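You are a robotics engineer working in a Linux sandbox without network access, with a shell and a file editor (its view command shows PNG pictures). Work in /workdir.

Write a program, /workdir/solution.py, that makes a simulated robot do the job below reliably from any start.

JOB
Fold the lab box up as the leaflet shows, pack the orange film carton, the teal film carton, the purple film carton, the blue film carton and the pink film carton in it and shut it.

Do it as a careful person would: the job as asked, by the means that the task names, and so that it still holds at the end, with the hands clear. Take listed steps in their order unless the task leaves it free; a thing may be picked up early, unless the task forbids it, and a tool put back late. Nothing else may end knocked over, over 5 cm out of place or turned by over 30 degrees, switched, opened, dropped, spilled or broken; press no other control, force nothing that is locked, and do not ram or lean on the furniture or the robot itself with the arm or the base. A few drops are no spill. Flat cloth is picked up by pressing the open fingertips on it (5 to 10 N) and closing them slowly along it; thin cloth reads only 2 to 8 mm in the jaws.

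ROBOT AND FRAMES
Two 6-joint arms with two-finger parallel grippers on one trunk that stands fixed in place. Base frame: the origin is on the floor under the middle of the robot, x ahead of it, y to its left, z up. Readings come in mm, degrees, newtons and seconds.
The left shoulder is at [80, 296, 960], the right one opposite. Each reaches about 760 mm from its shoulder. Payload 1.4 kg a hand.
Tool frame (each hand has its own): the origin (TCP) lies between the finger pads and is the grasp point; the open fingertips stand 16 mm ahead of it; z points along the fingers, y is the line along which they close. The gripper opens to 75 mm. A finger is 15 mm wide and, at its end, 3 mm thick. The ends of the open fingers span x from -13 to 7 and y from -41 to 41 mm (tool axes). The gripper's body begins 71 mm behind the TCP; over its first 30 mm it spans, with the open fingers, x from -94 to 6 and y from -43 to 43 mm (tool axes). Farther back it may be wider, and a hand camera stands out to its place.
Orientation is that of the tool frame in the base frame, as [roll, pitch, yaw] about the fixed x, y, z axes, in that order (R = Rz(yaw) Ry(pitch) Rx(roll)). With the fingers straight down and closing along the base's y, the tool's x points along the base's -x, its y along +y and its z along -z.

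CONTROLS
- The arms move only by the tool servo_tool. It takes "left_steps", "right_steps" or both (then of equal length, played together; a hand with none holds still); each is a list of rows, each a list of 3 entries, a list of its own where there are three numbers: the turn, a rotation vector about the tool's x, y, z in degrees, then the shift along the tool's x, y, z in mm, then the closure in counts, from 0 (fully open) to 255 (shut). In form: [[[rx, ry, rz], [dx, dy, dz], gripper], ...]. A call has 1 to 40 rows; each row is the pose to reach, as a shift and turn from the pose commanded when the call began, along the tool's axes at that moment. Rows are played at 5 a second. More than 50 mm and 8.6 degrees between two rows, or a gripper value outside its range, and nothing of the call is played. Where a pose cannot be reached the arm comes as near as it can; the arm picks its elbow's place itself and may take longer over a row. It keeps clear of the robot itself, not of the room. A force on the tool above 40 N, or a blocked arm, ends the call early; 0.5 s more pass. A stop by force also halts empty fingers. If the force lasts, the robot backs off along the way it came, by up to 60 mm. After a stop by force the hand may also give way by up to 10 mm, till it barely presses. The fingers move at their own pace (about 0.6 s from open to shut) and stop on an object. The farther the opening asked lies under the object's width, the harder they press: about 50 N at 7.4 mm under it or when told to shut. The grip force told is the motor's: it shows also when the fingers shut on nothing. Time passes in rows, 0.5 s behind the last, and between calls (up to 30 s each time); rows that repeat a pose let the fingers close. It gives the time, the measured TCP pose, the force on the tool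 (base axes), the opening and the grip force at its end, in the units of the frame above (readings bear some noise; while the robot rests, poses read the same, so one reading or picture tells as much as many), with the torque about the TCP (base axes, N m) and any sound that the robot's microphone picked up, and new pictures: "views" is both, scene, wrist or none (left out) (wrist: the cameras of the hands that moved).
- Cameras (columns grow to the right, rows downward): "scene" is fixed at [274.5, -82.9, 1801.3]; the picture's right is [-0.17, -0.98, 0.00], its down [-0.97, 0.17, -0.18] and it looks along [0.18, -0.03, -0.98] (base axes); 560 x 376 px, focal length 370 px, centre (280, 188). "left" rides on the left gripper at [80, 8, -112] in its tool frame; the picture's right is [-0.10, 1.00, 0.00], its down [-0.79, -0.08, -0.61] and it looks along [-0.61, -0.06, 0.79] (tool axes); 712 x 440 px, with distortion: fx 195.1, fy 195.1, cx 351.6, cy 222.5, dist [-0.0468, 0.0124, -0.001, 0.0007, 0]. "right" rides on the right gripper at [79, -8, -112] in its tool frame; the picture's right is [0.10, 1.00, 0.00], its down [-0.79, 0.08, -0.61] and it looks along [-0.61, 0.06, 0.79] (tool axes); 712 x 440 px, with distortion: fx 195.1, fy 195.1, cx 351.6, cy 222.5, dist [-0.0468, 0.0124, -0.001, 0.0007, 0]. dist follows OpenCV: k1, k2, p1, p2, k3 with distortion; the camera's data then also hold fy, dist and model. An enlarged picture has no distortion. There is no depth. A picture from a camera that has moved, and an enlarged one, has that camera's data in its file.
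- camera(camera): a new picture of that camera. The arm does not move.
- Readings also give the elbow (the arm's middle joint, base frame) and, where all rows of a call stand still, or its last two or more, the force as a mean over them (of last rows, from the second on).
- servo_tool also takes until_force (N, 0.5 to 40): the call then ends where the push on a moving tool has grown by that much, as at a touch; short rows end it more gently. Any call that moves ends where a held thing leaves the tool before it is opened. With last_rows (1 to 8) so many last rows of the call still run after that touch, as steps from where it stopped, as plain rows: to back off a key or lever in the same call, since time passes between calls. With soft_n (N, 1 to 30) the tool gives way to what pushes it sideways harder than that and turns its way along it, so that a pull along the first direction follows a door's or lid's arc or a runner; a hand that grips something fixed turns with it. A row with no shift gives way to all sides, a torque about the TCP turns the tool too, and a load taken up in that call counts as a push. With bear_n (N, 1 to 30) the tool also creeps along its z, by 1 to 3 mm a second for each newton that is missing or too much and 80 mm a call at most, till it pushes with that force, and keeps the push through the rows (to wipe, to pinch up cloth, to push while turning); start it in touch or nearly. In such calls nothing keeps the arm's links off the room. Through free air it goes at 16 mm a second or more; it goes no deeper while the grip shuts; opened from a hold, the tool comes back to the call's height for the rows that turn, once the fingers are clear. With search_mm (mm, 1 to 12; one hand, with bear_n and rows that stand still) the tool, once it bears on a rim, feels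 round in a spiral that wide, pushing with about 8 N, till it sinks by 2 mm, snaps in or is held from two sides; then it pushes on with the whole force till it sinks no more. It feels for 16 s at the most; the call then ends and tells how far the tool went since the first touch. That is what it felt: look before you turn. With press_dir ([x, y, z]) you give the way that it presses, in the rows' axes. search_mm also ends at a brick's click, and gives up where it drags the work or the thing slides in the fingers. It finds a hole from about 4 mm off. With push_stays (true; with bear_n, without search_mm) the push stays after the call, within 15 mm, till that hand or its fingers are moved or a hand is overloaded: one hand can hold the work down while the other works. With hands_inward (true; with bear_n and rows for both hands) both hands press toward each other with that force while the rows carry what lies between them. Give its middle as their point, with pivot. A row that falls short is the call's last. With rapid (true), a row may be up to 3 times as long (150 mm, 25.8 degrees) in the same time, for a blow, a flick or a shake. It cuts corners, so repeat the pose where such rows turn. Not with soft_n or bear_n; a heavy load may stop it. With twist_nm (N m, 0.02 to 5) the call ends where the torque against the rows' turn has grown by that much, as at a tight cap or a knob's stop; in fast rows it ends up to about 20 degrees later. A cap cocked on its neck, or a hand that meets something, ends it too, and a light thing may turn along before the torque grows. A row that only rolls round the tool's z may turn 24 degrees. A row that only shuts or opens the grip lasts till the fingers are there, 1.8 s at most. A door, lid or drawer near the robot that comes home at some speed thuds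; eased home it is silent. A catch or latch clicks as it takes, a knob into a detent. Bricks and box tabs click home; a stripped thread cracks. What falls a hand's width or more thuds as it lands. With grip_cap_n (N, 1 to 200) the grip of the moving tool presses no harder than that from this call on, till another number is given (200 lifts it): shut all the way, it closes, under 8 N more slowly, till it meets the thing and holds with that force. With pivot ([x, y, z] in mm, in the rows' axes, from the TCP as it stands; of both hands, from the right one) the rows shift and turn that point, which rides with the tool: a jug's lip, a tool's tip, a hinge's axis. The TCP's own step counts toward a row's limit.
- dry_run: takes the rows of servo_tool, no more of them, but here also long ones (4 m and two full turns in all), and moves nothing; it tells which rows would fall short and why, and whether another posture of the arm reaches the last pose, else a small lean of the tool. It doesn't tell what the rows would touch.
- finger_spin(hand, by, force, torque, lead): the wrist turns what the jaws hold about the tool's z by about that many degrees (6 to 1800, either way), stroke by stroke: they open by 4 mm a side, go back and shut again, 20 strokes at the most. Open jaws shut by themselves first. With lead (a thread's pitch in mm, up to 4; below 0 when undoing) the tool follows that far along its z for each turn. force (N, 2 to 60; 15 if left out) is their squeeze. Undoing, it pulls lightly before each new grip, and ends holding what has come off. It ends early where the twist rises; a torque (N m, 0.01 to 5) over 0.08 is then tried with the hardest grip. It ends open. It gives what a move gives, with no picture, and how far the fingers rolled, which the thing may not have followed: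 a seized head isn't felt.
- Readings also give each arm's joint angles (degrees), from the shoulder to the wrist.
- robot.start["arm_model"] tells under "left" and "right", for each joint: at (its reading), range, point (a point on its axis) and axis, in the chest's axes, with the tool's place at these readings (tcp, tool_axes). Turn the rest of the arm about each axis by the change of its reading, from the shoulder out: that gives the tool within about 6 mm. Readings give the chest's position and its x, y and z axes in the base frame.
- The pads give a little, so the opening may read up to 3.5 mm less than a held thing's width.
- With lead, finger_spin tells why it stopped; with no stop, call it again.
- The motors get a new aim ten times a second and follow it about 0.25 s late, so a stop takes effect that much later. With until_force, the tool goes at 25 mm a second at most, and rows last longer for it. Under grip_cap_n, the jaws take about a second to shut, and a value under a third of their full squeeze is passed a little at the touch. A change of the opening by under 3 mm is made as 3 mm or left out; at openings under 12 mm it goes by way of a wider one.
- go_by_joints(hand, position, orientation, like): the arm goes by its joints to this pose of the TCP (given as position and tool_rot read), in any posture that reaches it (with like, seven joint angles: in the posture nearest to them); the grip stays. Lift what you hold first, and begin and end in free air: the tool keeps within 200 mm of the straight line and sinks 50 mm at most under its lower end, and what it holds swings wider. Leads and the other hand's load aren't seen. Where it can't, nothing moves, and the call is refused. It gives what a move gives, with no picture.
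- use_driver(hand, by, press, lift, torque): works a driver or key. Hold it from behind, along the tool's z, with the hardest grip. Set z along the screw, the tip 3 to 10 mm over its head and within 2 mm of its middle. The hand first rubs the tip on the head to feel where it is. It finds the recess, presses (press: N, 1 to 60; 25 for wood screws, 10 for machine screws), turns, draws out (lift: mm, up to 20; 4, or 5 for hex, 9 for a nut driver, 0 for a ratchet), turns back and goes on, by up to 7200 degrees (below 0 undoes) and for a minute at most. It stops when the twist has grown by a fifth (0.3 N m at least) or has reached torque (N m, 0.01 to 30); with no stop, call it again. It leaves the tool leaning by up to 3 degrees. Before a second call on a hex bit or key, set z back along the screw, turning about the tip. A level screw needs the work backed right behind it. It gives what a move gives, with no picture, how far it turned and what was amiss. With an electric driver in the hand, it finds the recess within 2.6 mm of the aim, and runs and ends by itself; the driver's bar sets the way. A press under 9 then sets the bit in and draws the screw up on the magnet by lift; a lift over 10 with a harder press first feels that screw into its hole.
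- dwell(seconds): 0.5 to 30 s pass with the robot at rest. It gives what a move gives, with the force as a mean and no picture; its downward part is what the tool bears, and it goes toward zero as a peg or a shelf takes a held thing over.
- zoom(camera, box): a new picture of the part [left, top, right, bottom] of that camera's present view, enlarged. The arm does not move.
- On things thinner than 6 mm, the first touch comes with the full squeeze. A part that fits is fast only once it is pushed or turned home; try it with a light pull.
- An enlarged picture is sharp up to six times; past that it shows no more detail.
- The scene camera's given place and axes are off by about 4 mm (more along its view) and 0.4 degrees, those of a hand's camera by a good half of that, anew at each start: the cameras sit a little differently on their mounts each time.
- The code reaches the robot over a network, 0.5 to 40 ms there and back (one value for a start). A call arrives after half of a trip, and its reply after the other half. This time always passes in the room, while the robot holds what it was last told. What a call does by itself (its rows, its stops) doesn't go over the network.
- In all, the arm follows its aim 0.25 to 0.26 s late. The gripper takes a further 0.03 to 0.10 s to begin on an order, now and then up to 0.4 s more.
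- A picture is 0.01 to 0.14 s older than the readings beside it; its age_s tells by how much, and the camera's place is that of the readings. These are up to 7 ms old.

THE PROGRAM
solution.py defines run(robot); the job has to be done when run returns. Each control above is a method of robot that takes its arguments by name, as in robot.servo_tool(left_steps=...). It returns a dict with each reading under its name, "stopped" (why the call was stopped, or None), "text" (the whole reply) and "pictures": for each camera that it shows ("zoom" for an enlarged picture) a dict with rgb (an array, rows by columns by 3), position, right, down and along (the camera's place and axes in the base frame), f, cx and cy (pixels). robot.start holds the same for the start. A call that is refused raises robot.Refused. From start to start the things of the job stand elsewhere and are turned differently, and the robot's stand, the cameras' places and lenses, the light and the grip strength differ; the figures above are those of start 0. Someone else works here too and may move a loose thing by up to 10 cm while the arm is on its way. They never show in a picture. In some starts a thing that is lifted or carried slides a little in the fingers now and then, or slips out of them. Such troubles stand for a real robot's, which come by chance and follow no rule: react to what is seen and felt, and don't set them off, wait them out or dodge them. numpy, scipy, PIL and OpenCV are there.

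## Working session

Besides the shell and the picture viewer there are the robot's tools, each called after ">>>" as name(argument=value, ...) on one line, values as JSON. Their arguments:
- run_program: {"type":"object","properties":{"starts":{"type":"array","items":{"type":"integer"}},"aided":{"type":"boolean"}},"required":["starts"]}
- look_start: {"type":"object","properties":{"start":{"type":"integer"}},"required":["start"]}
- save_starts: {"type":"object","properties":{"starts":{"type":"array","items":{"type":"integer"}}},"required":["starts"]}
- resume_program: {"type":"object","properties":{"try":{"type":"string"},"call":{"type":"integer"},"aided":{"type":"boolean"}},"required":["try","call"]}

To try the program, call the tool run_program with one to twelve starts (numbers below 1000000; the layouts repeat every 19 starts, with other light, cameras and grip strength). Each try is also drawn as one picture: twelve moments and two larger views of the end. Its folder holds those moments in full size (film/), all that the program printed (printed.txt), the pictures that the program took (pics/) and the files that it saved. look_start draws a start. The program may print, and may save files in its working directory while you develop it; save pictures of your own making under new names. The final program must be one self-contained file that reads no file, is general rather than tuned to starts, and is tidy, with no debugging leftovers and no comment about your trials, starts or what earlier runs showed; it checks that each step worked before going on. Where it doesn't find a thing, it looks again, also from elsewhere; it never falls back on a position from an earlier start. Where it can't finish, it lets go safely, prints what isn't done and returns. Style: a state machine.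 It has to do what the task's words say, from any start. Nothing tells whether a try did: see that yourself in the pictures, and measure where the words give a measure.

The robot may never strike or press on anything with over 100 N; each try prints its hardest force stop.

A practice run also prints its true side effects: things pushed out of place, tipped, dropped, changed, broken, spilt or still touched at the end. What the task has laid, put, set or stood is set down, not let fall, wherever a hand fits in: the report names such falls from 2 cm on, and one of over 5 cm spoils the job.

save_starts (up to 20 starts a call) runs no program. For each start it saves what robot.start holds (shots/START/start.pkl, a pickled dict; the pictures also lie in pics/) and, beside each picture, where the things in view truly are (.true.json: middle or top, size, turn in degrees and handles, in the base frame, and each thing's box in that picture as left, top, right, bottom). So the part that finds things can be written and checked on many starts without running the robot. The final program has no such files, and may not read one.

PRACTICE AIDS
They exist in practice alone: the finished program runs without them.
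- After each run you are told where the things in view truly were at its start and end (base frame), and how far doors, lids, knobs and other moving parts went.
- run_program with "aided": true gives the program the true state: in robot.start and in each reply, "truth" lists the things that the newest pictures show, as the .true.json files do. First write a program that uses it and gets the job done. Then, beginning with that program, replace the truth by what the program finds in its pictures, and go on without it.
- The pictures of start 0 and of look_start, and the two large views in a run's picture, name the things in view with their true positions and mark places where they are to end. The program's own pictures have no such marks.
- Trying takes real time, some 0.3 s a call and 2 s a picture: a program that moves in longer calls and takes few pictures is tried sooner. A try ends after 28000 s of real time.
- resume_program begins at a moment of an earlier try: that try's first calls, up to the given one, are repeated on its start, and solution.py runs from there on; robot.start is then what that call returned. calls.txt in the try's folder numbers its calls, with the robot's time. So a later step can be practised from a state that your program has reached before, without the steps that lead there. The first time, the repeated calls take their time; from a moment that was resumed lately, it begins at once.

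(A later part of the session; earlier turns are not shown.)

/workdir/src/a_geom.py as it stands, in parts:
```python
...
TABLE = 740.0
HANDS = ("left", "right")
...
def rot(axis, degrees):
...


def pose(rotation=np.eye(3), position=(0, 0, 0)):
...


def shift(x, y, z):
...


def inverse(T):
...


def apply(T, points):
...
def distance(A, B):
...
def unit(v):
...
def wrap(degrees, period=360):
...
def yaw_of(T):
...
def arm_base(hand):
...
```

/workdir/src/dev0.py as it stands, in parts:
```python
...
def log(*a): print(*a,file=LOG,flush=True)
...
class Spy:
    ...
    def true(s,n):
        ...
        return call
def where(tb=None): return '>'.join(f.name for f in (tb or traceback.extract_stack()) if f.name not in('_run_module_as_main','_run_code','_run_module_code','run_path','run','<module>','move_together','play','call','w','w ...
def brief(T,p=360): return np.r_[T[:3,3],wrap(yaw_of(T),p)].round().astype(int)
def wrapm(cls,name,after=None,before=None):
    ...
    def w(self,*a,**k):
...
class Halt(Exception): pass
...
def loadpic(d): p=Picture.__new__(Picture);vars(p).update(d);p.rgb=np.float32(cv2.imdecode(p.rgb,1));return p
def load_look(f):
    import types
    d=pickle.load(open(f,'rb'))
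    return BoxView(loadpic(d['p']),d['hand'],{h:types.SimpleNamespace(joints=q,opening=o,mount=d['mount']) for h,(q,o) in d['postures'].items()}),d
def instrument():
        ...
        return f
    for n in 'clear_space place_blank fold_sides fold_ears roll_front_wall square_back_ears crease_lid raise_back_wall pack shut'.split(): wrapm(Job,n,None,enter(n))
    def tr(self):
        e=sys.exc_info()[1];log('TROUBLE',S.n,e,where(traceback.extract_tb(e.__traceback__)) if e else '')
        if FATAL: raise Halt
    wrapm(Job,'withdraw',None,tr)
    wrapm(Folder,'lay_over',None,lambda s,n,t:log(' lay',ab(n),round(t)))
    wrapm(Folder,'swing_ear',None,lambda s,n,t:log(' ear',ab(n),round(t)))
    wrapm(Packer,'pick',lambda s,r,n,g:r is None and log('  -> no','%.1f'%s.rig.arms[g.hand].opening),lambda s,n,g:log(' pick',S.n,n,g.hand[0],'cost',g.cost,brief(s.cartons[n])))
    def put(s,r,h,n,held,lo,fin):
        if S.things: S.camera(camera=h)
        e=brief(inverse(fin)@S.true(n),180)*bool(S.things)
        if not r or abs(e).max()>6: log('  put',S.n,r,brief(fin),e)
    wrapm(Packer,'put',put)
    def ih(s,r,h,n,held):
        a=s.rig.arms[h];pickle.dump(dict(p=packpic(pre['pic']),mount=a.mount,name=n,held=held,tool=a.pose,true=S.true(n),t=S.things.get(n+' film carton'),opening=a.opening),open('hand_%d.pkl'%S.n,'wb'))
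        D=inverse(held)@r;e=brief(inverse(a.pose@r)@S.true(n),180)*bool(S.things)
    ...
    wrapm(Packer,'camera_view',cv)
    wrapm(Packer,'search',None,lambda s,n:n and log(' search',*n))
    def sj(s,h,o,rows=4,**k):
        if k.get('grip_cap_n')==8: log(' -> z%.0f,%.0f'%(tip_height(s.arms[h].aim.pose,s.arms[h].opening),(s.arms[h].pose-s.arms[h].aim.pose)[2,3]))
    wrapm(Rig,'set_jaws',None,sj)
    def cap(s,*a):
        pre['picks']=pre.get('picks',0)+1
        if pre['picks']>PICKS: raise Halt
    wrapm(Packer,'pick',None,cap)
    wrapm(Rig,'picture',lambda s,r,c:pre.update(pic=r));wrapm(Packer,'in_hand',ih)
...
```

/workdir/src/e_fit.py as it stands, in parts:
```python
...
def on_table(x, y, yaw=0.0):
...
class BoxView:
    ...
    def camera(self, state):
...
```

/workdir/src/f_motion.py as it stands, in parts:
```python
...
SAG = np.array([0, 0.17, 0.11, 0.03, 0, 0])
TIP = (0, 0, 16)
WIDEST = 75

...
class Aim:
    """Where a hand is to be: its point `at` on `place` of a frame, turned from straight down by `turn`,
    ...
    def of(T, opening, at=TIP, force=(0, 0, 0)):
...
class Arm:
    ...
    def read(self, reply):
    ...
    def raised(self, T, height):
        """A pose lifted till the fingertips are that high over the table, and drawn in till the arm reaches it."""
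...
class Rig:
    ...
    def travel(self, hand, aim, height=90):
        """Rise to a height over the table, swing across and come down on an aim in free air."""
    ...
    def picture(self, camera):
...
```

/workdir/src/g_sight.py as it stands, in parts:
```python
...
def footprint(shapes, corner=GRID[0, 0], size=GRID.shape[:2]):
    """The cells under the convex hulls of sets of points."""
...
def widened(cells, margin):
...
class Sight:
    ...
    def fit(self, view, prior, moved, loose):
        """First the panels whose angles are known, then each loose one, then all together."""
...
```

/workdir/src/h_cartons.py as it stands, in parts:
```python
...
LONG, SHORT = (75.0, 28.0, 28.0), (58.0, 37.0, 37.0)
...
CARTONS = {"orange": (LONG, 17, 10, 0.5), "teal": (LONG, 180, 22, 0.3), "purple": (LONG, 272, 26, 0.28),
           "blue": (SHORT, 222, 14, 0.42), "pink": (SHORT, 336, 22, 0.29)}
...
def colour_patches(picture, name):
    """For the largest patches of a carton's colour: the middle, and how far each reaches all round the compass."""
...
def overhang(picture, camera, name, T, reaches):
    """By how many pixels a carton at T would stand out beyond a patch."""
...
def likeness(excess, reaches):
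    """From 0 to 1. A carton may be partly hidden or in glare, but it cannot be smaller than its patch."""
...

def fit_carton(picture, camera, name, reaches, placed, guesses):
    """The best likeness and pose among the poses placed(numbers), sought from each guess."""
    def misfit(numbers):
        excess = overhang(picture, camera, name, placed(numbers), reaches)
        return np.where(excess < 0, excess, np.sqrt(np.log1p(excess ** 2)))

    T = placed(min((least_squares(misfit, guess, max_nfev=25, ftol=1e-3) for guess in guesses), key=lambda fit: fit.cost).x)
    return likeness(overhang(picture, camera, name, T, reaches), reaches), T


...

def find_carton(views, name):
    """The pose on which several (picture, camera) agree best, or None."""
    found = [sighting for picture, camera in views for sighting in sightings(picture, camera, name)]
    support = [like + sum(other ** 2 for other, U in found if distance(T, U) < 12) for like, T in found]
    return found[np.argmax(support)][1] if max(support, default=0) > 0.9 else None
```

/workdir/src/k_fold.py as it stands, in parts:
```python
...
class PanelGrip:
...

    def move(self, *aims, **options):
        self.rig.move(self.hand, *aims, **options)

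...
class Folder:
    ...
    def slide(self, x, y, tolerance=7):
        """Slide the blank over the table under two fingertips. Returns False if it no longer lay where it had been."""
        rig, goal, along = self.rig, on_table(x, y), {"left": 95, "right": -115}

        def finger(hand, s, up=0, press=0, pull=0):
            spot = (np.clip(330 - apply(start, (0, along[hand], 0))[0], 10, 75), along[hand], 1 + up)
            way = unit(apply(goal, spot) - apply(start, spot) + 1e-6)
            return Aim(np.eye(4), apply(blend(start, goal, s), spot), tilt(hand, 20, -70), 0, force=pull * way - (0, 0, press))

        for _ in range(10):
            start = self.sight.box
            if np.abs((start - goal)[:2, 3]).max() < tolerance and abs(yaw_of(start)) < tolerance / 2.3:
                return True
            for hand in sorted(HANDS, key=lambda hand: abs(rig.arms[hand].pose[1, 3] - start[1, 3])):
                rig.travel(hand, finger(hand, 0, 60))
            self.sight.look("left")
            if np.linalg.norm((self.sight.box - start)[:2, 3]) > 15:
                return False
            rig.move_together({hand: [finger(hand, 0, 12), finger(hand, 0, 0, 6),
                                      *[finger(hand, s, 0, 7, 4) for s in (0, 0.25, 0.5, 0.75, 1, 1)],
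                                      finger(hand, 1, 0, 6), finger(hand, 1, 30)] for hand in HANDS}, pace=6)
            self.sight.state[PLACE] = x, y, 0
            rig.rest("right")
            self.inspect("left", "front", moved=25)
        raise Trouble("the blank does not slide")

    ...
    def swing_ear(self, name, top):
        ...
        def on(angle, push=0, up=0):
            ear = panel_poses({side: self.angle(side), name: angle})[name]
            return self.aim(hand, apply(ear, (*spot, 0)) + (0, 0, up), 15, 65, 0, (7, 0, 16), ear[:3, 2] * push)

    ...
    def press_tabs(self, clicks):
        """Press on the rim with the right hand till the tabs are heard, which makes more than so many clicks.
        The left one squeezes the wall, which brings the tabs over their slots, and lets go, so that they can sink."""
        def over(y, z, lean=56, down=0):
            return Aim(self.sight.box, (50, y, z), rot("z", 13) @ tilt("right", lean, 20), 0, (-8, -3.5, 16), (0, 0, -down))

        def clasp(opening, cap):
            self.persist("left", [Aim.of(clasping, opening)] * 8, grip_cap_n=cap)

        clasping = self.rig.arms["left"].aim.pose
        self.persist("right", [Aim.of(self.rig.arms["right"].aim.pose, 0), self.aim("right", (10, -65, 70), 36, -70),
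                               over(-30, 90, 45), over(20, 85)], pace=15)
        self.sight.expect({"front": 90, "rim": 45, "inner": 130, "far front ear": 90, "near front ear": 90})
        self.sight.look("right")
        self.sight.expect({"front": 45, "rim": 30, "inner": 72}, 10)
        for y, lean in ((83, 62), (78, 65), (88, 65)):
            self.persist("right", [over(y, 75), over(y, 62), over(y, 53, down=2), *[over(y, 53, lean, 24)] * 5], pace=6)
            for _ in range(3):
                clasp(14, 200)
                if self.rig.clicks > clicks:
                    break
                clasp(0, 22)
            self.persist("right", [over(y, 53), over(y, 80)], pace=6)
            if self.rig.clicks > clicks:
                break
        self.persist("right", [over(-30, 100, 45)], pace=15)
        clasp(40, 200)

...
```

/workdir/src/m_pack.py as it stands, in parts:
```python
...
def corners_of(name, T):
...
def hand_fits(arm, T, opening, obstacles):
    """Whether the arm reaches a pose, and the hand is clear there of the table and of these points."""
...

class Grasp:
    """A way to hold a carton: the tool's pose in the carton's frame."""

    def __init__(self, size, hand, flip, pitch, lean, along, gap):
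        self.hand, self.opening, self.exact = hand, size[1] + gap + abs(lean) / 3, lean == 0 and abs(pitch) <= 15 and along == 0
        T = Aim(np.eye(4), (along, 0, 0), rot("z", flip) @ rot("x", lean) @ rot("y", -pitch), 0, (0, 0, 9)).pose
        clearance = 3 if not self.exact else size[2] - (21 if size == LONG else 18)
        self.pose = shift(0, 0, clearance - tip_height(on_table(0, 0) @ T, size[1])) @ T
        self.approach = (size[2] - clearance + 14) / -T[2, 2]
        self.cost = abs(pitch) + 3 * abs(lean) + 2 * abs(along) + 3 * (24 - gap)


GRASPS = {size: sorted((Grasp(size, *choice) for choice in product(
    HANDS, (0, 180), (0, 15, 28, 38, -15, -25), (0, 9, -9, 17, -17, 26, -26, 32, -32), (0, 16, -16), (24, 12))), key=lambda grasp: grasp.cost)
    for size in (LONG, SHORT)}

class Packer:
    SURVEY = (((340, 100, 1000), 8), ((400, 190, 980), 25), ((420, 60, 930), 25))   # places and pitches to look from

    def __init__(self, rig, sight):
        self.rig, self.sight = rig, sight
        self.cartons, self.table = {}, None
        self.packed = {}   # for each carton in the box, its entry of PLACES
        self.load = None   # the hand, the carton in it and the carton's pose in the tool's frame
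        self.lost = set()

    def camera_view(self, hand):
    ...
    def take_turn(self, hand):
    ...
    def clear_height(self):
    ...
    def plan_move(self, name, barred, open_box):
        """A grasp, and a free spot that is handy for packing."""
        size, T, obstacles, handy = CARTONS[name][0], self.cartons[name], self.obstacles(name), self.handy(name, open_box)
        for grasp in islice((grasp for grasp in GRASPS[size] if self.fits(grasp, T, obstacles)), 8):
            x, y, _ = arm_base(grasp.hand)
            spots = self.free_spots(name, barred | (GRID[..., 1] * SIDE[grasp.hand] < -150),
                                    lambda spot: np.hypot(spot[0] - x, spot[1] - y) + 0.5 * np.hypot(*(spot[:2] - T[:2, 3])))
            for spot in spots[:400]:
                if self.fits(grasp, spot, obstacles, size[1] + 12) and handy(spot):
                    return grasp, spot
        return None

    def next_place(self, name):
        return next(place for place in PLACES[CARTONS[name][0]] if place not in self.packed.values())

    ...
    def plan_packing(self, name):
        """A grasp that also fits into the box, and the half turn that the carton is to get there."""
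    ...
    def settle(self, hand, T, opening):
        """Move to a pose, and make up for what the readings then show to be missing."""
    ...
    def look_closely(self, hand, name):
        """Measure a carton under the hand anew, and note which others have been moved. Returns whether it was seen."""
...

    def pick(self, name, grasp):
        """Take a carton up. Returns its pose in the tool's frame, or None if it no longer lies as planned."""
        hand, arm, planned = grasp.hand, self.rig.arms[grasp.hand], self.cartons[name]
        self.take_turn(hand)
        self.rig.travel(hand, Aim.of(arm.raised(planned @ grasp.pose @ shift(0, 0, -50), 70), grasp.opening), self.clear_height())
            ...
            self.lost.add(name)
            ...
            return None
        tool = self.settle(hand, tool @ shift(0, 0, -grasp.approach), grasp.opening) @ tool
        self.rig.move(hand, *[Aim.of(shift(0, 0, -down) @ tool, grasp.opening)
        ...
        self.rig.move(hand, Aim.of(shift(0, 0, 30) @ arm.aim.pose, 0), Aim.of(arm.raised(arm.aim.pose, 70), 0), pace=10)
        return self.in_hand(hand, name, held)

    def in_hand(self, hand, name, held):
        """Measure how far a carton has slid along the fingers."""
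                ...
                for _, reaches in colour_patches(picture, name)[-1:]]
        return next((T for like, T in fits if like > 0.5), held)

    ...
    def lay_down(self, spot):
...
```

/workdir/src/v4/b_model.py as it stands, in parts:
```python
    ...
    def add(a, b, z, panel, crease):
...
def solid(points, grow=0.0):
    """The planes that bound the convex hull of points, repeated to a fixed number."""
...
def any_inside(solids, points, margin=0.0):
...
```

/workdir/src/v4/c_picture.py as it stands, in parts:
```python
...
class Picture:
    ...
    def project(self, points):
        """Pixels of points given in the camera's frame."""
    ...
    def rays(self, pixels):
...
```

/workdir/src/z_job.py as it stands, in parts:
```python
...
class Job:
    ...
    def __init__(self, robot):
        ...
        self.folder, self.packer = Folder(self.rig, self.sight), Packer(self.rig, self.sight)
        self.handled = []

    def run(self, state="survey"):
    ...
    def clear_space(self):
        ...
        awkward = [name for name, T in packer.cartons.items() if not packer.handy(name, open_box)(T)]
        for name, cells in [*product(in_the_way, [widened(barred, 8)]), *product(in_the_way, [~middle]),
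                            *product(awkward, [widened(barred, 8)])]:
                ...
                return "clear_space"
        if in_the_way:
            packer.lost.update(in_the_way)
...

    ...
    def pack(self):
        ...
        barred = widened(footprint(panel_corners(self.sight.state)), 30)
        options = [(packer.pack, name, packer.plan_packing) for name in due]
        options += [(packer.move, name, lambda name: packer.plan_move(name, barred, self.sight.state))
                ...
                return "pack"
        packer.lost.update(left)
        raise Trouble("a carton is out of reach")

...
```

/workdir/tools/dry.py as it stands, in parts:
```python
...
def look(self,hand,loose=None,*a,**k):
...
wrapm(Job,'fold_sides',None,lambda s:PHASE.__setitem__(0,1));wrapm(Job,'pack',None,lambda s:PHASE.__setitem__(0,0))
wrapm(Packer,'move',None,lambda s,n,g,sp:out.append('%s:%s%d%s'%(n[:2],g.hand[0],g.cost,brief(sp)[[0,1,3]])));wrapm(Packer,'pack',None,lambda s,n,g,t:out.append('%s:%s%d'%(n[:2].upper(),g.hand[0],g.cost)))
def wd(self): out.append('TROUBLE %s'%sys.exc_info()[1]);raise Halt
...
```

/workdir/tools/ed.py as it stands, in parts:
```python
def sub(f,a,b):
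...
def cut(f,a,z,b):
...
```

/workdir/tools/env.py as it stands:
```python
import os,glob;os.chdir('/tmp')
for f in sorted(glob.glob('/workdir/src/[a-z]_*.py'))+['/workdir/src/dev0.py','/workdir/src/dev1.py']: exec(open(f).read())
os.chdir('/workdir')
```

View /workdir/view/m.png

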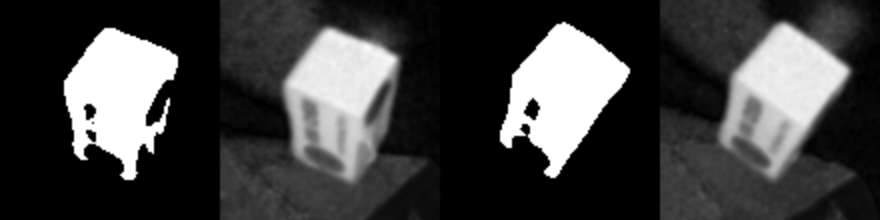

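```bash
cd /workdir; cat > /tmp/m.py <<'E'
exec(open('/workdir/tools/env.py').read())
def fit2(picture,camera,name,reaches,placed,guesses,prior):
    def excess(n): return overhang(picture,camera,name,placed(n),reaches)
    def misfit(n):
        e=excess(n);return np.r_[np.where(e<0,e,np.sqrt(np.log1p(e**2))),n[3:]*prior]
    fits=[least_squares(misfit,g,max_nfev=25,ftol=1e-3) for g in guesses]
    T=placed(min(fits,key=lambda f:f.cost).x);return likeness(overhang(picture,camera,name,T,reaches),reaches),T
R={}
for f in sorted(glob.glob('runs/10[3-7]*/cam_*.pkl')):
    d=pickle.load(open(f,'rb'))
    if 'pick' not in d['where'] or not d['things']: continue
    if '107_start19' in f and int(f.split('_')[-1][:-4])>260: continue
    p=loadpic(d['p']);cam=d['camera']
    n=min(CARTONS,key=lambda n:np.linalg.norm(d['things'][n+' film carton']['centre']-apply(d['tool'],(0,0,60))));t=d['things'][n+' film carton'];true=pose(rot('z',t['yaw']),t['centre'][:2]+[t['foot_top_z'][0]])
    ps=[(m,r) for m,r in colour_patches(p,n) if np.linalg.norm(p.project(apply(inverse(cam)@true,(0,0,15)))-m)<25]
    if not ps or t['tilt']>3: continue
    m,r=ps[-1];ray=cam[:3,:3]@p.rays(m)[0];x,y,_=cam[:3,3]+(TABLE+CARTONS[n][0][2]/2-cam[2,3])/ray[2]*ray
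    for k,(yaws,z,pr) in dict(old=((-50,10,70),[],0),six=(range(-80,90,30),[],0),z5=((-50,10,70),[.1],.5),z3=((-50,10,70),[.1],.3),z3six=(range(-80,90,30),[.1],.3),z1=((-50,10,70),[.1],.1)).items():
        t0=time.time();l,T=fit2(p,cam,n,r,lambda q:on_table(*q[:3])@shift(0,0,sum(q[3:])),[(x,y,a,*z) for a in yaws],pr)
        e=inverse(true)@T;R.setdefault(k,[]).append([l,*e[:3,3],wrap(yaw_of(e),180),time.time()-t0])
np.set_printoptions(precision=2)
for k,v in R.items():
    v=np.array(v);print(k,len(v),'like',np.percentile(v[:,0],(0,5,25,50)),'rms',np.sqrt((v[:,1:]**2).mean(0)),'max',abs(v[:,1:5]).max(0),'z',v[:,3].mean().round(1))
E
python3 /tmp/m.py
```

```text
old 67 like [0.16 0.33 0.65 0.75] rms [ 6.7   2.92  0.   21.77  0.01] max [17.9   8.05  0.   89.12] z 0.0
six 67 like [0.43 0.58 0.65 0.75] rms [5.82 2.72 0.   1.37 0.02] max [17.94  8.05  0.    5.75] z 0.0
z5 67 like [0.14 0.47 0.81 0.89] rms [ 8.37  3.08  4.57 24.38  0.01] max [25.04  8.51  8.59 89.47] z -2.9
z3 67 like [0.08 0.16 0.75 0.89] rms [10.52  3.46  8.34 24.99  0.01] max [33.63 12.65 28.48 89.4 ] z -1.6
z3six 67 like [0.49 0.67 0.85 0.9 ] rms [5.46 2.47 5.49 1.06 0.02] max [19.78  8.17 10.81  4.38] z -5.0
z1 67 like [0.12 0.19 0.39 0.82] rms [13.17  3.72 15.63 27.52  0.01] max [41.43 14.09 40.06 89.45] z 3.3
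```

```bash
cd /workdir; cat > /tmp/e.py <<'E'
exec(open('/workdir/tools/ed.py').read())
cut('h_cartons.py','def fit_carton','def find_carton','''def fit_carton(picture, camera, name, reaches, placed, guesses, stiffness=0.0):
    """The best likeness and numbers for a pose placed(numbers), sought from each guess. The stiffness draws them to zero."""
    def misfit(numbers):
        excess = overhang(picture, camera, name, placed(numbers), reaches)
        return np.r_[np.where(excess < 0, excess, np.sqrt(np.log1p(excess ** 2))), numbers * stiffness]

    numbers = min((least_squares(misfit, guess, max_nfev=25, ftol=1e-3) for guess in guesses), key=lambda fit: fit.cost).x
    return likeness(overhang(picture, camera, name, placed(numbers), reaches), reaches), numbers


def sightings(picture, camera, name):
    """Likeness and pose for each patch, taken as that carton lying on the table. The camera's height may be a little off."""
    found = []
    for middle, reaches in colour_patches(picture, name):
        ray = camera[:3, :3] @ picture.rays(middle)[0]
        way = (TABLE + CARTONS[name][0][2] / 2 - camera[2, 3]) / min(ray[2], -0.01)
        x, y, _ = camera[:3, 3] + way * ray
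        if way < 650:
            like, numbers = fit_carton(picture, camera, name, reaches, lambda p: shift(0, 0, p[3]) @ on_table(*p[:3]),
                                       [(x, y, yaw, 0.1) for yaw in range(-80, 90, 30)], (0, 0, 0, 0.3))
            found.append((like, on_table(*numbers[:3])))
    return found


''')
sub('m_pack.py',"return next((T for like, T in fits if like > 0.5), held)","return next((held @ shift(slid, 0, 0) for like, (slid,) in fits if like > 0.5), held)")
sub('m_pack.py',"(0, 9, -9, 17, -17, 26, -26, 32, -32)","(0, 9, -9, 17, -17)")
sub('m_pack.py','''    def next_place(self''','''    def plan_drag(self, name):
        """For a carton that no grasp reaches: a hand, its pose with shut fingertips on the carton's top, and a way
        towards the robot. The way runs about along the carton, which would roll if it were dragged sideways."""
        T, obstacles = self.cartons[name], self.obstacles(name)
        hand = "left" if T[1, 3] > 0 else "right"
        ahead = unit((T[:3, 3] - arm_base(hand)) * (1, 1, 0))
        ways = [T[:3, :3] @ rot("z", aside) @ (length, 0, 0) for aside in (0, 17, -17, 35, -35) for length in (100, 70, 45, -45, -70, -100)]
        ways = [way for way in sorted(ways, key=ahead.dot) if way @ ahead < -20 and self.table.free[footprint([[T[:3, 3] + way]])].any()]
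        for way, pitch, yaw in product(ways, (20, 32, 40, 45, 49), (0, 20, -20)):
            turn = rot("z", np.degrees(np.arctan2(ahead[1], ahead[0])) + yaw) @ rot("y", -pitch)
            tool = Aim(np.eye(4), apply(T, (0, 0, CARTONS[name][0][2])), turn, 0, TIP_EDGE).pose
            steps = [shift(*way * s) for s in np.linspace(0, 1, 5)]
            if (all(hand_fits(self.rig.arms[hand], step @ tool, 0, obstacles) for step in steps)
                    and not any_inside(np.array([solid(corners_of(name, step @ T), 3) for step in steps[1:]]), obstacles - (0, 0, 10))):
                return hand, tool, way
        return None

    def next_place(self''')
cut('m_pack.py','    def pick(self','        tool = self.settle(hand, tool @','''    def approach(self, hand, name, tool, opening):
        """Bring a hand near its pose at a carton and look. Returns whether the carton still lies about as it did."""
        planned = self.cartons[name]
        self.take_turn(hand)
        self.rig.travel(hand, Aim.of(self.rig.arms[hand].raised(tool @ shift(0, 0, -50), 70), opening), self.clear_height())
        if not self.look_closely(hand, name):
            self.lost.add(name)
            return False
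        return distance(self.cartons[name], planned) < 12 and abs(yaw_of(inverse(planned) @ self.cartons[name])) < 12

    def drag(self, name, hand, tool, way):
        def on(s, up, press=0, pull=0):
            return Aim.of(shift(*way * s + (0, 0, up)) @ tool, 0, TIP_EDGE, pull * unit(way) - (0, 0, press))

        planned = self.cartons[name]
        if self.approach(hand, name, tool, WIDEST):
            tool = shift(*(self.cartons[name] - planned)[:3, 3]) @ tool
            tool = self.settle(hand, on(0, 15).pose, 0) @ tool
            self.lost.add(name)
            self.rig.move(hand, on(0, -3), on(0, -3, 2), on(0, -3, 4), on(0.1, -3, 4, 2), on(1, -3, 4, 2), on(1, 0), on(1, 20), pace=4)
            self.lost.remove(name)
            self.cartons[name] = shift(*way) @ self.cartons[name]
            self.approach(hand, name, on(1, 0).pose, WIDEST)

    def pick(self, name, grasp):
        """Take a carton up. Returns its pose in the tool's frame, or None if it no longer lies as planned."""
        hand, arm = grasp.hand, self.rig.arms[grasp.hand]
        if not self.approach(hand, name, self.cartons[name] @ grasp.pose, grasp.opening):
            return None
        tool = self.cartons[name] @ grasp.pose
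''')
sub('f_motion.py',"TIP = (0, 0, 16)\n","TIP, TIP_EDGE = (0, 0, 16), (7, 0, 16)   # in the tool's frame: the middle of the fingers' ends, and their edge by the camera\n")
sub('k_fold.py',"0, (7, 0, 16), ear","0, TIP_EDGE, ear")
cut('z_job.py',"        for name, cells in [*product","        if in_the_way:","""        aside = widened(barred, 8)
        if (any(packer.move(name, cells, open_box) for cells in (aside, ~middle) for name in in_the_way)
                or any(packer.move(name, aside, open_box) for name in awkward)
                or any(packer.drag(name) for name in awkward + in_the_way)):
            return "clear_space"
""")
cut('z_job.py',"        options = [(packer.pack","        packer.lost.update(left)","""        if (any(packer.pack(name) for name in due) or any(packer.drag(name) for name in due)
                or any(packer.move(name, barred, self.sight.state) for name in sorted(left, key=packer.handled.count))):
            return "pack"
""")
sub('z_job.py',"        self.handled = []\n","")
sub('m_pack.py',"        self.lost = set()\n","        self.lost, self.handled = set(), []\n")
sub('m_pack.py',"        planned = self.cartons[name]\n        self.take_turn","        planned = self.cartons[name]\n        self.handled.append(name)\n        self.take_turn")
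cut('m_pack.py',"    def move(self","        for _ in range(3):\n            self.rig.travel(hand, Aim.of(self.rig.arms[hand].raised(self.place_in","""    def move(self, name, barred, open_box):
        \"\"\"Try to lay a carton where it is handy, off the barred cells. Returns False if there is no way to.\"\"\"
        plan = self.plan_move(name, barred, open_box)
        if plan and self.pick(name, plan[0]):
            self.lay_down(plan[1])
        return bool(plan)

    def pack(self, name):
        \"\"\"Try to pack a carton. Returns False if there is no way to.\"\"\"
        plan = self.plan_packing(name)
        if plan and self.pick(name, plan[0]):
            self.lay_in(plan[1])
        return bool(plan)

    def drag(self, name):
        \"\"\"Try to drag a carton nearer. Returns False if there is no way to, or no need.\"\"\"
        plan = self.plan_drag(name)
        if plan:
            self.pull(name, *plan)
        return bool(plan)

    def lay_in(self, turn):
        hand, name, held = self.load
""")
sub('m_pack.py',"    def drag(self, name, hand, tool, way):","    def pull(self, name, hand, tool, way):")
sub('m_pack.py',"""        hand = "left" if T[1, 3] > 0""","""        if any(self.fits(grasp, T, obstacles) for grasp in GRASPS[CARTONS[name][0]]):
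            return None
        hand = "left" if T[1, 3] > 0""")
s=open('/workdir/src/m_pack.py').read();i=s.index('    def pick(');j=s.index('    def in_hand');t=s[i:j]
sub('m_pack.py',t,t.replace('return None','return False').replace('Returns its pose in the tool\'s frame, or None if','Returns False if').replace('        return self.in_hand(hand, name, held)\n','        self.in_hand(hand, name, held)\n        return True\n'))
sub('dev0.py',"lambda s,r,n,g:r is None and","lambda s,r,n,g:not r and")
sub('dev0.py',"    def put(s,r,h","    wrapm(Packer,'pull',lambda s,r,n,*a:log('  ->',brief(s.cartons[n],180),brief(S.true(n),180)),lambda s,n,h,t,w:log(' drag',S.n,n,brief(s.cartons[n],180),w.round(),'pitch %.0f'%np.degrees(np.arccos(-t[2,2]))))\n    def put(s,r,h")
sub('dev0.py',"wrapm(Packer,'pick',None,cap)","wrapm(Packer,'approach',None,cap)")
E
python3 /tmp/e.py; python3 - <<'E'
s=open('/workdir/tools/dry.py').read()
i=s.index("wrapm(Packer,'move'");j=s.index('\n',i)
s=s[:i]+"wrapm(Packer,'pick',None,lambda s,n,g:out.append('%s:%s%d'%(n[:2],g.hand[0],g.cost)));wrapm(Packer,'pull',None,lambda s,n,h,t,w:out.append('DRAG %s%s'%(n[:2],w[:2].round())))"+s[j:]
open('/workdir/tools/dry.py','w').write(s)
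E
time python3 tools/dry.py part 2>&1 | cut -c1-200
```

```text
0 bl:r28 te:l51 pu:l28 pi:r121 | or:l0 te:l0 pu:l0 bl:r15 pi:r0 2s
1 or:l0 bl:r15 pi:r0 te:l38 pu:l38 | or:l0 te:l0 pu:l0 bl:r0 pi:r0 2s
2 or:l15 pu:l65 bl:r15 pi:r70 DRAG te[-50.  87.] te:l27 pu:l15 | or:l0 te:l0 pu:l0 bl:r0 pi:r0 3s
     clear_space><genexpr>>pick {'joint': -1}
3 te:l0 bl:r0 or:l28 | or:l0 te:l0 pu:r0 bl:r0 pi:r66 pi:r15 2s
4 or:l15 pu:l15 bl:r15 pi:r0 te:l28 | or:l0 te:l0 pu:l0 bl:r0 pi:r0 2s
5 te:r15 pu:l0 bl:r0 pi:r0 or:l15 te:r27 | or:l0 te:r0 pu:l0 bl:r0 pi:r0 2s
6 pu:l0 pi:r15 | or:l0 te:l15 pu:l0 bl:r15 pi:r15 1s
7 bl:r25 pi:l15 te:l65 | or:l15 pu:l0 te:l15 bl:r0 pi:l0 2s
8 or:l0 pu:l15 bl:r0 pi:r47 pi:l0 | te:l0 pu:l0 or:l15 bl:r0 pi:l0 2s
9 te:l0 pu:l0 bl:r0 pi:r0 | or:l0 te:l0 pu:l0 bl:r0 pi:r0 2s
10 pu:r0 bl:r0 bl:l0 pi:r15 | or:l15 te:l15 pu:r0 bl:l0 pi:r0 2s
11 bl:r0 pi:r0 or:l65 te:l15 | or:l0 te:l0 pu:l15 bl:r0 pi:r0 2s
12 bl:l28 or:l28 te:r38 pi:r38 | or:l15 te:r15 pu:l0 bl:l0 pi:r0 2s
13 pu:r15 pi:r0 bl:r0 bl:l0 | or:l0 te:l0 pu:r0 bl:l0 pi:r0 2s
14 or:l0 te:r15 bl:r0 | or:l0 te:r0 pu:l0 bl:r0 pi:r15 2s
15 pu:l28 bl:r15 | or:l0 te:l0 pu:l0 bl:r0 pi:r15 1s
16 or:l0 te:l28 pu:r28 | or:l0 te:l0 pu:r0 bl:r15 pi:r0 2s
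17 pu:l15 pi:r0 or:l15 te:l42 | or:l0 pu:l0 te:l15 bl:r0 pi:r0 2s
     clear_space><genexpr>>lay_down>travel {'joint': -1}
18 te:l0 bl:l28 or:l0 pu:r15 pi:r15 | or:l0 te:l0 pu:r0 bl:l0 pi:r0 2s
real	0m37.695s
user	0m37.704s
sys	0m0.098s
```

```bash
cd /workdir; cat > /tmp/e.py <<'E'
exec(open('/workdir/tools/ed.py').read())
cut('m_pack.py','GRASPS = {','class Packer','''HOLDS = [(pitch, lean, along) for pitch, lean, along in product((0, 15, 28, 38, -15, -25), (0, 9, -9, 17, -17), (0, 16, -16))
         if awkwardness(pitch, lean, along) < 67]
GRASPS = {size: sorted((Grasp(size, *choice) for choice in product(HANDS, (0, 180), HOLDS, (24, 12))), key=lambda grasp: grasp.cost)
          for size in (LONG, SHORT)}


''')
sub('m_pack.py','class Grasp:','''def awkwardness(pitch, lean, along):
    return abs(pitch) + 3 * abs(lean) + 2 * abs(along)


class Grasp:''')
sub('m_pack.py',"flip, pitch, lean, along, gap):\n","flip, hold, gap):\n        pitch, lean, along = hold\n")
sub('m_pack.py',"lean == 0 and abs(pitch) <= 15 and along == 0","awkwardness(*hold) <= 15")
sub('m_pack.py',"self.cost = abs(pitch) + 3 * abs(lean) + 2 * abs(along) + 3","self.cost = awkwardness(*hold) + 3")
sub('dev0.py',"'<module>',","'<module>','<genexpr>',")
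E
python3 /tmp/e.py; sed 's/^import types/import types;GRASPS={k:[g for g in v if g.cost<30 or g.exact] for k,v in GRASPS.items()}/' tools/dry.py > /tmp/dry2.py;  python3 /tmp/dry2.py part 0 1 2 3 7 8 11 12 17 2>&1 | cut -c1-200; ./mk 'STOP="place_blank";FATAL=False;PICKS=16;GRASPS={k:[g for g in v if g.cost<30 or g.exact] for k,v in GRASPS.items()}'
```

```text
0 bl:r28 pu:l28 DRAG te[-39.  58.] te:l27 DRAG pi[-99. -16.] pi:r28 | or:l0 te:l0 pu:l0 bl:r15 pi:r0 2s
1 or:l0 bl:r15 pi:r0 DRAG te[-73.  68.] te:l0 DRAG pu[-89.  45.] pu:l15 | or:l0 te:l0 pu:l0 bl:r0 pi:r0 2s
2 or:l15 bl:r15 DRAG te[-50.  87.] te:l27 DRAG pu[-95.  33.] pu:l15 DRAG pi[-99. -12.] pi:r28 | or:l0 te:l0 pu:l0 bl:r0 pi:r0 3s
3 te:l0 bl:r0 or:l28 DRAG pi[-31. -95.] DRAG pu[-74.  67.] pu:l28 pi:r27 | or:l0 te:l0 pu:l0 bl:r0 pi:r0 2s
7 bl:r25 pi:l15 DRAG te[-47.  88.] DRAG pu[-29.  96.] pi:l36 pu:l0 | or:l15 te:l0 pu:l0 bl:r0 pi:l0 2s
8 or:l0 pu:l15 bl:r0 DRAG pi[-100.    0.] pi:r0 pi:l0 | te:l0 pu:l0 or:l15 bl:r0 pi:l0 2s
11 bl:r0 pi:r0 te:l15 DRAG or[-99.  14.] or:l15 | or:l0 te:l0 pu:l15 bl:r0 pi:r0 2s
12 bl:l28 or:l28 DRAG te[-90. -44.] te:r15 DRAG pi[-100.    3.] pi:r15 pi:l0 or:l27 | or:l0 te:r0 pu:l0 bl:l0 pi:l0 3s
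17 pu:l15 pi:r0 or:l15 DRAG te[-16.  99.] | or:l15 pu:l0 te:l15 bl:r0 pi:r0 2s
```

>>> run_program(starts=[19,2,1], aided=true)

```text
start 19: the program ran to its end; ended at 336 s after 216 calls; force stops 1, the hardest at 40 N; side effects: none; picture: runs/108_start19/film.png
truly, at the start (base frame, mm): lab box middle [394.0, 88.0, 741.0], turned 159.0 degrees; orange film carton middle [564.0, 309.0, 754.0], turned -103.0 degrees; lab box inside top [393.0, 86.0, 743.0], turned 159.0 degrees; teal film carton middle [631.0, 189.0, 754.0], turned -91.0 degrees; purple film carton middle [604.0, 58.0, 754.0], turned 5.0 degrees; blue film carton middle [562.0, -58.0, 758.0], turned 20.0 degrees; pink film carton middle [727.0, -180.0, 758.0], turned 44.0 degrees; lab box lid middle [323.0, -95.0, 741.0], turned to -0.0 degrees (shut 90.0, open 0.0); lab box right front ear middle [333.0, 222.0, 741.0], turned to -0.0 degrees (shut 90.0, open 0.0); lab box front wall middle [431.0, 182.0, 741.0], turned to -0.0 degrees (shut 90.0, open 0.0); lab box wall top middle [441.0, 207.0, 741.0], turned to -0.0 degrees (shut 90.0, open 0.0); lab box lid flap middle [290.0, -180.0, 741.0], turned to 0.0 degrees (shut 90.0, open 0.0); lab box inner wall middle [450.0, 232.0, 741.0], turned to 0.0 degrees (shut 90.0, open 0.0); lab box right lid wing middle [233.0, -63.0, 741.0], turned to 0.0 degrees (shut 90.0, open 0.0); lab box left lid wing middle [410.0, -132.0, 741.0], turned to 0.0 degrees (shut 90.0, open 0.0); lab box back wall middle [357.0, -6.0, 741.0], turned to -0.0 degrees (shut 90.0, open 0.0)
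truly, at the end (base frame, mm): lab box middle [394.0, 88.0, 741.0], turned 159.0 degrees; orange film carton middle [363.0, 420.0, 754.0], turned 105.0 degrees; lab box inside top [393.0, 86.0, 743.0], turned 159.0 degrees; teal film carton middle [448.0, 335.0, 754.0], turned 91.0 degrees; purple film carton middle [290.0, 406.0, 754.0], turned -29.0 degrees; blue film carton middle [546.0, -113.0, 758.0], turned -1.0 degrees; pink film carton middle [729.0, -180.0, 758.0], turned 45.0 degrees; lab box left lid wing middle [410.0, -132.0, 741.0], turned to 0.0 degrees (shut 90.0, open 0.0); lab box right front ear middle [333.0, 222.0, 741.0], turned to -0.0 degrees (shut 90.0, open 0.0); lab box left back ear middle [456.0, -44.0, 741.0], turned to 0.0 degrees (shut 90.0, open 0.0); lab box inner wall middle [450.0, 232.0, 741.0], turned to 0.0 degrees (shut 90.0, open 0.0); lab box wall top middle [441.0, 207.0, 741.0], turned to -0.0 degrees (shut 90.0, open 0.0); lab box front wall middle [431.0, 182.0, 741.0], turned to -0.0 degrees (shut 90.0, open 0.0); lab box right side middle [296.0, 126.0, 741.0], turned to -0.0 degrees (shut 90.0, open 0.0); lab box left side middle [493.0, 49.0, 741.0], turned to -0.0 degrees (shut 90.0, open 0.0); lab box lid middle [323.0, -95.0, 741.0], turned to -0.0 degrees (shut 90.0, open 0.0)
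truly, parts that move: lab box lid turns from 90 (shut) to 0 (open) degrees: -0 at the start, -0 to -0 on the way, -0 at the end; lab box right front ear turns from 90 (shut) to 0 (open) degrees: -0 at the start, -0 to -0 on the way, -0 at the end; lab box front wall turns from 90 (shut) to 0 (open) degrees: -0 at the start, -0 to -0 on the way, -0 at the end; lab box wall top turns from 90 (shut) to 0 (open) degrees: -0 at the start, -0 to -0 on the way, -0 at the end; lab box lid flap turns from 90 (shut) to 0 (open) degrees: 0 at the start, 0 to 0 on the way, 0 at the end; lab box inner wall turns from 90 (shut) to 0 (open) degrees: 0 at the start, 0 to 0 on the way, 0 at the end; lab box right lid wing turns from 90 (shut) to 0 (open) degrees: 0 at the start, 0 to 0 on the way, 0 at the end; lab box left lid wing turns from 90 (shut) to 0 (open) degrees: 0 at the start, 0 to 0 on the way, 0 at the end

start 2: the program ran to its end; ended at 306 s after 205 calls; force stops 0; side effects: none; picture: runs/108_start2/film.png
truly, at the start (base frame, mm): lab box middle [422.0, -67.0, 741.0], turned 167.0 degrees; orange film carton middle [570.0, 229.0, 754.0], turned -51.0 degrees; lab box inside top [422.0, -68.0, 743.0], turned 167.0 degrees; teal film carton middle [655.0, 147.0, 754.0], turned 85.0 degrees; purple film carton middle [631.0, 19.0, 754.0], turned 16.0 degrees; blue film carton middle [611.0, -170.0, 758.0], turned -50.0 degrees; pink film carton middle [720.0, -283.0, 758.0], turned -173.0 degrees; green-dotted cap middle [320.0, 485.0, 746.0], turned 90.0 degrees; green-taped lens middle [415.0, 515.0, 773.0], turned -105.0 degrees; grey lens cup middle [320.0, 575.0, 750.0], turned 90.0 degrees; yellow-dotted cap middle [415.0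, 425.0, 746.0], turned 90.0 degrees; blue-taped lens middle [415.0, 610.0, 769.0], turned -80.0 degrees; lab box lid flap middle [358.0, -347.0, 741.0], turned to 0.0 degrees (shut 90.0, open 0.0); white-taped lens middle [515.0, 515.0, 776.0], turned -95.0 degrees; blue-dotted cap middle [510.0, 425.0, 746.0], turned 90.0 degrees; lab box right lid wing middle [285.0, -240.0, 741.0], turned to 0.0 degrees (shut 90.0, open 0.0)
truly, at the end (base frame, mm): lab box middle [375.0, -74.0, 742.0], turned 177.0 degrees; orange film carton middle [450.0, 284.0, 754.0], turned -90.0 degrees; lab box inside top [375.0, -76.0, 743.0], turned 177.0 degrees; teal film carton middle [510.0, 283.0, 754.0], turned 90.0 degrees; purple film carton middle [532.0, 178.0, 754.0], turned -91.0 degrees; blue film carton middle [557.0, -231.0, 758.0], turned 75.0 degrees; pink film carton middle [531.0, -306.0, 758.0], turned -105.0 degrees; lab box left lid wing middle [459.0, -279.0, 742.0], turned to 0.0 degrees (shut 90.0, open 0.0); lab box left back ear middle [475.0, -181.0, 742.0], turned to 0.0 degrees (shut 90.0, open 0.0); lab box lid middle [364.0, -270.0, 742.0], turned to 0.0 degrees (shut 90.0, open 0.0); lab box lid flap middle [359.0, -361.0, 742.0], turned to 0.0 degrees (shut 90.0, open 0.0); lab box back wall middle [370.0, -175.0, 742.0], turned to -0.0 degrees (shut 90.0, open 0.0); lab box left side middle [481.0, -81.0, 742.0], turned to -0.0 degrees (shut 90.0, open 0.0); lab box right lid wing middle [269.0, -268.0, 742.0], turned to 0.0 degrees (shut 90.0, open 0.0); green-taped lens middle [415.0, 515.0, 773.0], turned -105.0 degrees; lab box right back ear middle [264.0, -168.0, 742.0], turned to 0.0 degrees (shut 90.0, open 0.0)
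truly, parts that move: lab box lid flap turns from 90 (shut) to 0 (open) degrees: 0 at the start, 0 to 0 on the way, 0 at the end; lab box right lid wing turns from 90 (shut) to 0 (open) degrees: 0 at the start, 0 to 0 on the way, 0 at the end; lab box right front ear turns from 90 (shut) to 0 (open) degrees: -0 at the start, -0 to -0 on the way, 0 at the end; lab box inner wall turns from 90 (shut) to 0 (open) degrees: 0 at the start, 0 to 0 on the way, 0 at the end; lab box lid turns from 90 (shut) to 0 (open) degrees: 0 at the start, 0 to 0 on the way, 0 at the end; lab box right back ear turns from 90 (shut) to 0 (open) degrees: 0 at the start, 0 to 0 on the way, 0 at the end; lab box back wall turns from 90 (shut) to 0 (open) degrees: -0 at the start, -0 to -0 on the way, -0 at the end; lab box left lid wing turns from 90 (shut) to 0 (open) degrees: 0 at the start, 0 to 0 on the way, 0 at the end

start 1: the program ran to its end; ended at 269 s after 187 calls; force stops 0; side effects: none; picture: runs/108_start1/film.png
truly, at the start (base frame, mm): lab box middle [362.0, -31.0, 741.0], turned 170.0 degrees; orange film carton middle [397.0, 204.0, 754.0], turned -136.0 degrees; lab box inside top [362.0, -33.0, 743.0], turned 170.0 degrees; teal film carton middle [584.0, 69.0, 754.0], turned 102.0 degrees; purple film carton middle [585.0, -30.0, 754.0], turned -62.0 degrees; blue film carton middle [531.0, -116.0, 758.0], turned -18.0 degrees; pink film carton middle [530.0, -267.0, 758.0], turned 175.0 degrees; green-taped lens middle [365.0, 515.0, 773.0], turned -105.0 degrees; green-dotted cap middle [270.0, 485.0, 746.0], turned 90.0 degrees; yellow-dotted cap middle [365.0, 425.0, 746.0], turned 90.0 degrees; grey lens cup middle [270.0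, 575.0, 750.0], turned 90.0 degrees; blue-taped lens middle [365.0, 610.0, 769.0], turned -80.0 degrees; white-taped lens middle [465.0, 515.0, 776.0], turned -95.0 degrees; lab box lid flap middle [313.0, -314.0, 741.0], turned to 0.0 degrees (shut 90.0, open 0.0); blue-dotted cap middle [460.0, 425.0, 746.0], turned 90.0 degrees; yellow-taped lens middle [465.0, 610.0, 763.0], turned -70.0 degrees
truly, at the end (base frame, mm): lab box middle [339.0, -28.0, 742.0], turned 175.0 degrees; orange film carton middle [448.0, 285.0, 754.0], turned 90.0 degrees; lab box inside top [339.0, -30.0, 743.0], turned 175.0 degrees; teal film carton middle [535.0, 130.0, 754.0], turned 90.0 degrees; purple film carton middle [509.0, 287.0, 754.0], turned -90.0 degrees; blue film carton middle [459.0, -317.0, 758.0], turned 45.0 degrees; pink film carton middle [538.0, -279.0, 758.0], turned -149.0 degrees; blue-dotted cap middle [460.0, 425.0, 746.0], turned 90.0 degrees; yellow-dotted cap middle [365.0, 425.0, 746.0], turned 90.0 degrees; lab box lid flap middle [316.0, -314.0, 742.0], turned to 0.0 degrees (shut 90.0, open 0.0); lab box lid middle [323.0, -224.0, 742.0], turned to 0.0 degrees (shut 90.0, open 0.0); lab box inner wall middle [351.0, 126.0, 742.0], turned to -0.0 degrees (shut 90.0, open 0.0); white-taped lens middle [465.0, 515.0, 776.0], turned -95.0 degrees; lab box left front ear middle [452.0, 65.0, 742.0], turned to 0.0 degrees (shut 90.0, open 0.0); lab box left lid wing middle [418.0, -234.0, 742.0], turned to 0.0 degrees (shut 90.0, open 0.0); lab box right lid wing middle [228.0, -219.0, 742.0], turned to 0.0 degrees (shut 90.0, open 0.0)
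truly, parts that move: lab box lid flap turns from 90 (shut) to 0 (open) degrees: 0 at the start, 0 to 0 on the way, 0 at the end; lab box inner wall turns from 90 (shut) to 0 (open) degrees: 0 at the start, 0 to 0 on the way, -0 at the end; lab box right front ear turns from 90 (shut) to 0 (open) degrees: -0 at the start, -0 to -0 on the way, 0 at the end; lab box wall top turns from 90 (shut) to 0 (open) degrees: -0 at the start, -0 to -0 on the way, -0 at the end; lab box lid turns from 90 (shut) to 0 (open) degrees: 0 at the start, 0 to 0 on the way, 0 at the end; lab box right lid wing turns from 90 (shut) to 0 (open) degrees: 0 at the start, 0 to 0 on the way, 0 at the end; lab box left lid wing turns from 90 (shut) to 0 (open) degrees: 0 at the start, 0 to 0 on the way, 0 at the end; lab box back wall turns from 90 (shut) to 0 (open) degrees: -0 at the start, -0 to -0 on the way, -0 at the end
```

```bash
cd /workdir; ./lg . 1500
```

```text
== 108_start1
box [0 0 0] [-1 9] [-4 -1] [1 0] [1 -2] [-5 4]
# clear_space 66 66 orange l c0 [396 213 46]; -> z5,-0 88 blue r c15 [532 -118 -17]; -> z16,-1
held 102 [8.6 0. 0. ] [0. 0. 0.] [-2 -1 4 1] 1 110 pink r c0 [525 -263 -7]; -> z17,-7 132 teal l c28 [580 68 -78]; -> z-2,5
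drag 154 purple [586 -30 740 -62] [-89. 45. 0.] pitch 32 -> [503 16 740 -65] [503 16 740 -64] 164 purple l c15 [503 16 -65]; -> z4,-5
# place_blank 186
END 187 t=269
== 108_start19
look 49 r 0.67 131
box [1 0 0] [3 3] [6 6] [4 4] [2 -1] [2 3]
# clear_space 66 66 blue r c28 [564 -59 20]; -> z-0,-0 87 purple l c28 [608 62 5]; -> z-2,-1
TEXT 107 row 2 (left): FORCE at 40 N  clear_space>lay_down>put>set_jaws TROUBLE
drag 113 teal [637 195 740 -89] [-41. 57. 0.] pitch 32 -> [589 246 740 89] [589 244 740 -90] 121 orange l c0 [567 312 77]; -> z4,0 143 teal l c27 [589 246 89]; -> z-3,0
held 152 [-3.2 0. 0. ] [0. 0. 0.] [1 -1 0 0] 8
held 155 [0. 0. 0.] [0. 0. 0.] [-4 0 -5 0] 9
drag 161 pink [729 -177 740 49] [-97. -25. 0.] pitch 49 -> [722 -181 740 42] [727 -180 740 44]
drag 173 pink [722 -181 740 42] [-99. -12. 0.] pitch 49 -> [723 -178 740 44] [727 -180 740 45]
drag 183 pink [723 -178 740 44] [-99. -16. 0.] pitch 49 -> [722 -180 740 44] [728 -180 740 45]
drag 194 pink [722 -180 740 44] [-99. -15. 0.] pitch 49 -> [724 -180 740 43] [729 -180 740 45]
drag 204 pink [724 -180 740 43] [-99. -15. 0.] pitch 49 -> [723 -179 740 44] [729 -180 740 45]
drag 215 pink [723 -179 740 44] [-99. -16. 0.] pitch 49
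END 216 t=335 {TIGHT body settle x3, TIGHT body put x2, TIGHT body set_jaws x1, TIGHT body withdraw x1, TIGHT body travel x1}
== 108_start2
box [-1 0 0] [-1 -2] [4 -3] [0 0] [5 -10] [-4 2]
# clear_space 66 66 orange l c15 [569 227 -51]; -> z2,-5 86 blue r c15 [616 -180 -49]; -> no 61.0 91 blue r c15 [605 -168 -49]; -> z15,-7
drag 113 teal [659 144 740 85] [-50. 86. 0.] pitch 40 -> [610 236 740 86] [610 234 740 86] 123 teal l c27 [610 236 -94]; -> z-3,0
held 134 [0. 0. 0.] [0. 0. 0.] [-3 -4 3 0] 5
held 137 [0. 0. 0.] [0. 0. 0.] [2 1 4 0] 6
drag 144 purple [631 19 740 19] [-96. 27. 0.] pitch 40 -> [545 42 740 15] [546 44 740 16] 152 purple l c28 [545 42 15]; -> z-1,-1
drag 171 pink [716 -281 740 2] [-100. -4. 0.] pitch 40 -> [615 -290 740 8] [619 -288 740 7] 184 pink r c28 [615 -290 8]; -> z-2,-1 {TIGHT joint pick x1, TIGHT joint travel x1, TIGHT joint settle x1, TIGHT joint pull x1}
# place_blank 204
END 205 t=306
```

```bash
cd /workdir; grep -n "body" src/dev1.py | cut -c1-250; grep -n "TIGHT\|TEXT" runs/108_start19/log.txt | cut -c1-170 | head -12; ls runs/108_start19/film; sed -n '100,112p' runs/108_start19/calls.txt | cut -c1-150
```

```text
11:def bodygap(a):
24:        out+=[h[0],round(min(joints_for(h,U)[1] for U,o in Ts)),round(min(bodygap(a) for a in S[h])),round(min(lowgap(a) for a in S[h][::2]))]
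33:            v={'gap':gap(*Sp.values())-8,'body':min(bodygap(Sp[h]) for h in row)-5,'joint':min(joints_for(h,Ts[h][0],NO_ERROR if k else self.arms[h].error)[1] for h in row)-2,'low':99 if k else min(lowgap(Sp[h]) for h in row)-15}
8:  TIGHT 102 {'body': -14} clear_space>lay_down>put>settle
9:  TIGHT 103 {'body': -6} clear_space>lay_down>put>settle
10:  TIGHT 104 {'body': -15} clear_space>lay_down>put>settle
11:  TIGHT 105 {'body': -18} clear_space>lay_down>put
12:  TIGHT 106 {'body': -13} clear_space>lay_down>put
13:  TIGHT 107 {'body': -15} clear_space>lay_down>put>set_jaws
14:  TEXT 107 stopped in row 2 (left hand): the force on the tool passed its limit at 40 N (the readings are from after the stop); CPM clear_space>lay_down>put>set_jaws
16:  TIGHT 108 {'body': -17} withdraw
17:  TIGHT 109 {'body': -11} withdraw>rest>travel
00_0s.png
01_17s.png
02_45s.png
03_65s.png
04_90s.png
05_108s.png
06_139s.png
07_169s.png
08_199s.png
09_243s.png
10_315s.png
11_336s.png
100 139.5 s go_by_joints
101 139.6 s camera
102 140.9 s servo_tool
103 141.9 s servo_tool
104 142.6 s servo_tool
105 144.2 s servo_tool
106 145.5 s servo_tool
107 146.3 s servo_tool
108 147.7 s servo_tool
109 152.2 s servo_tool
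110 152.9 s go_by_joints
111 154.3 s servo_tool
112 155.4 s servo_tool
```

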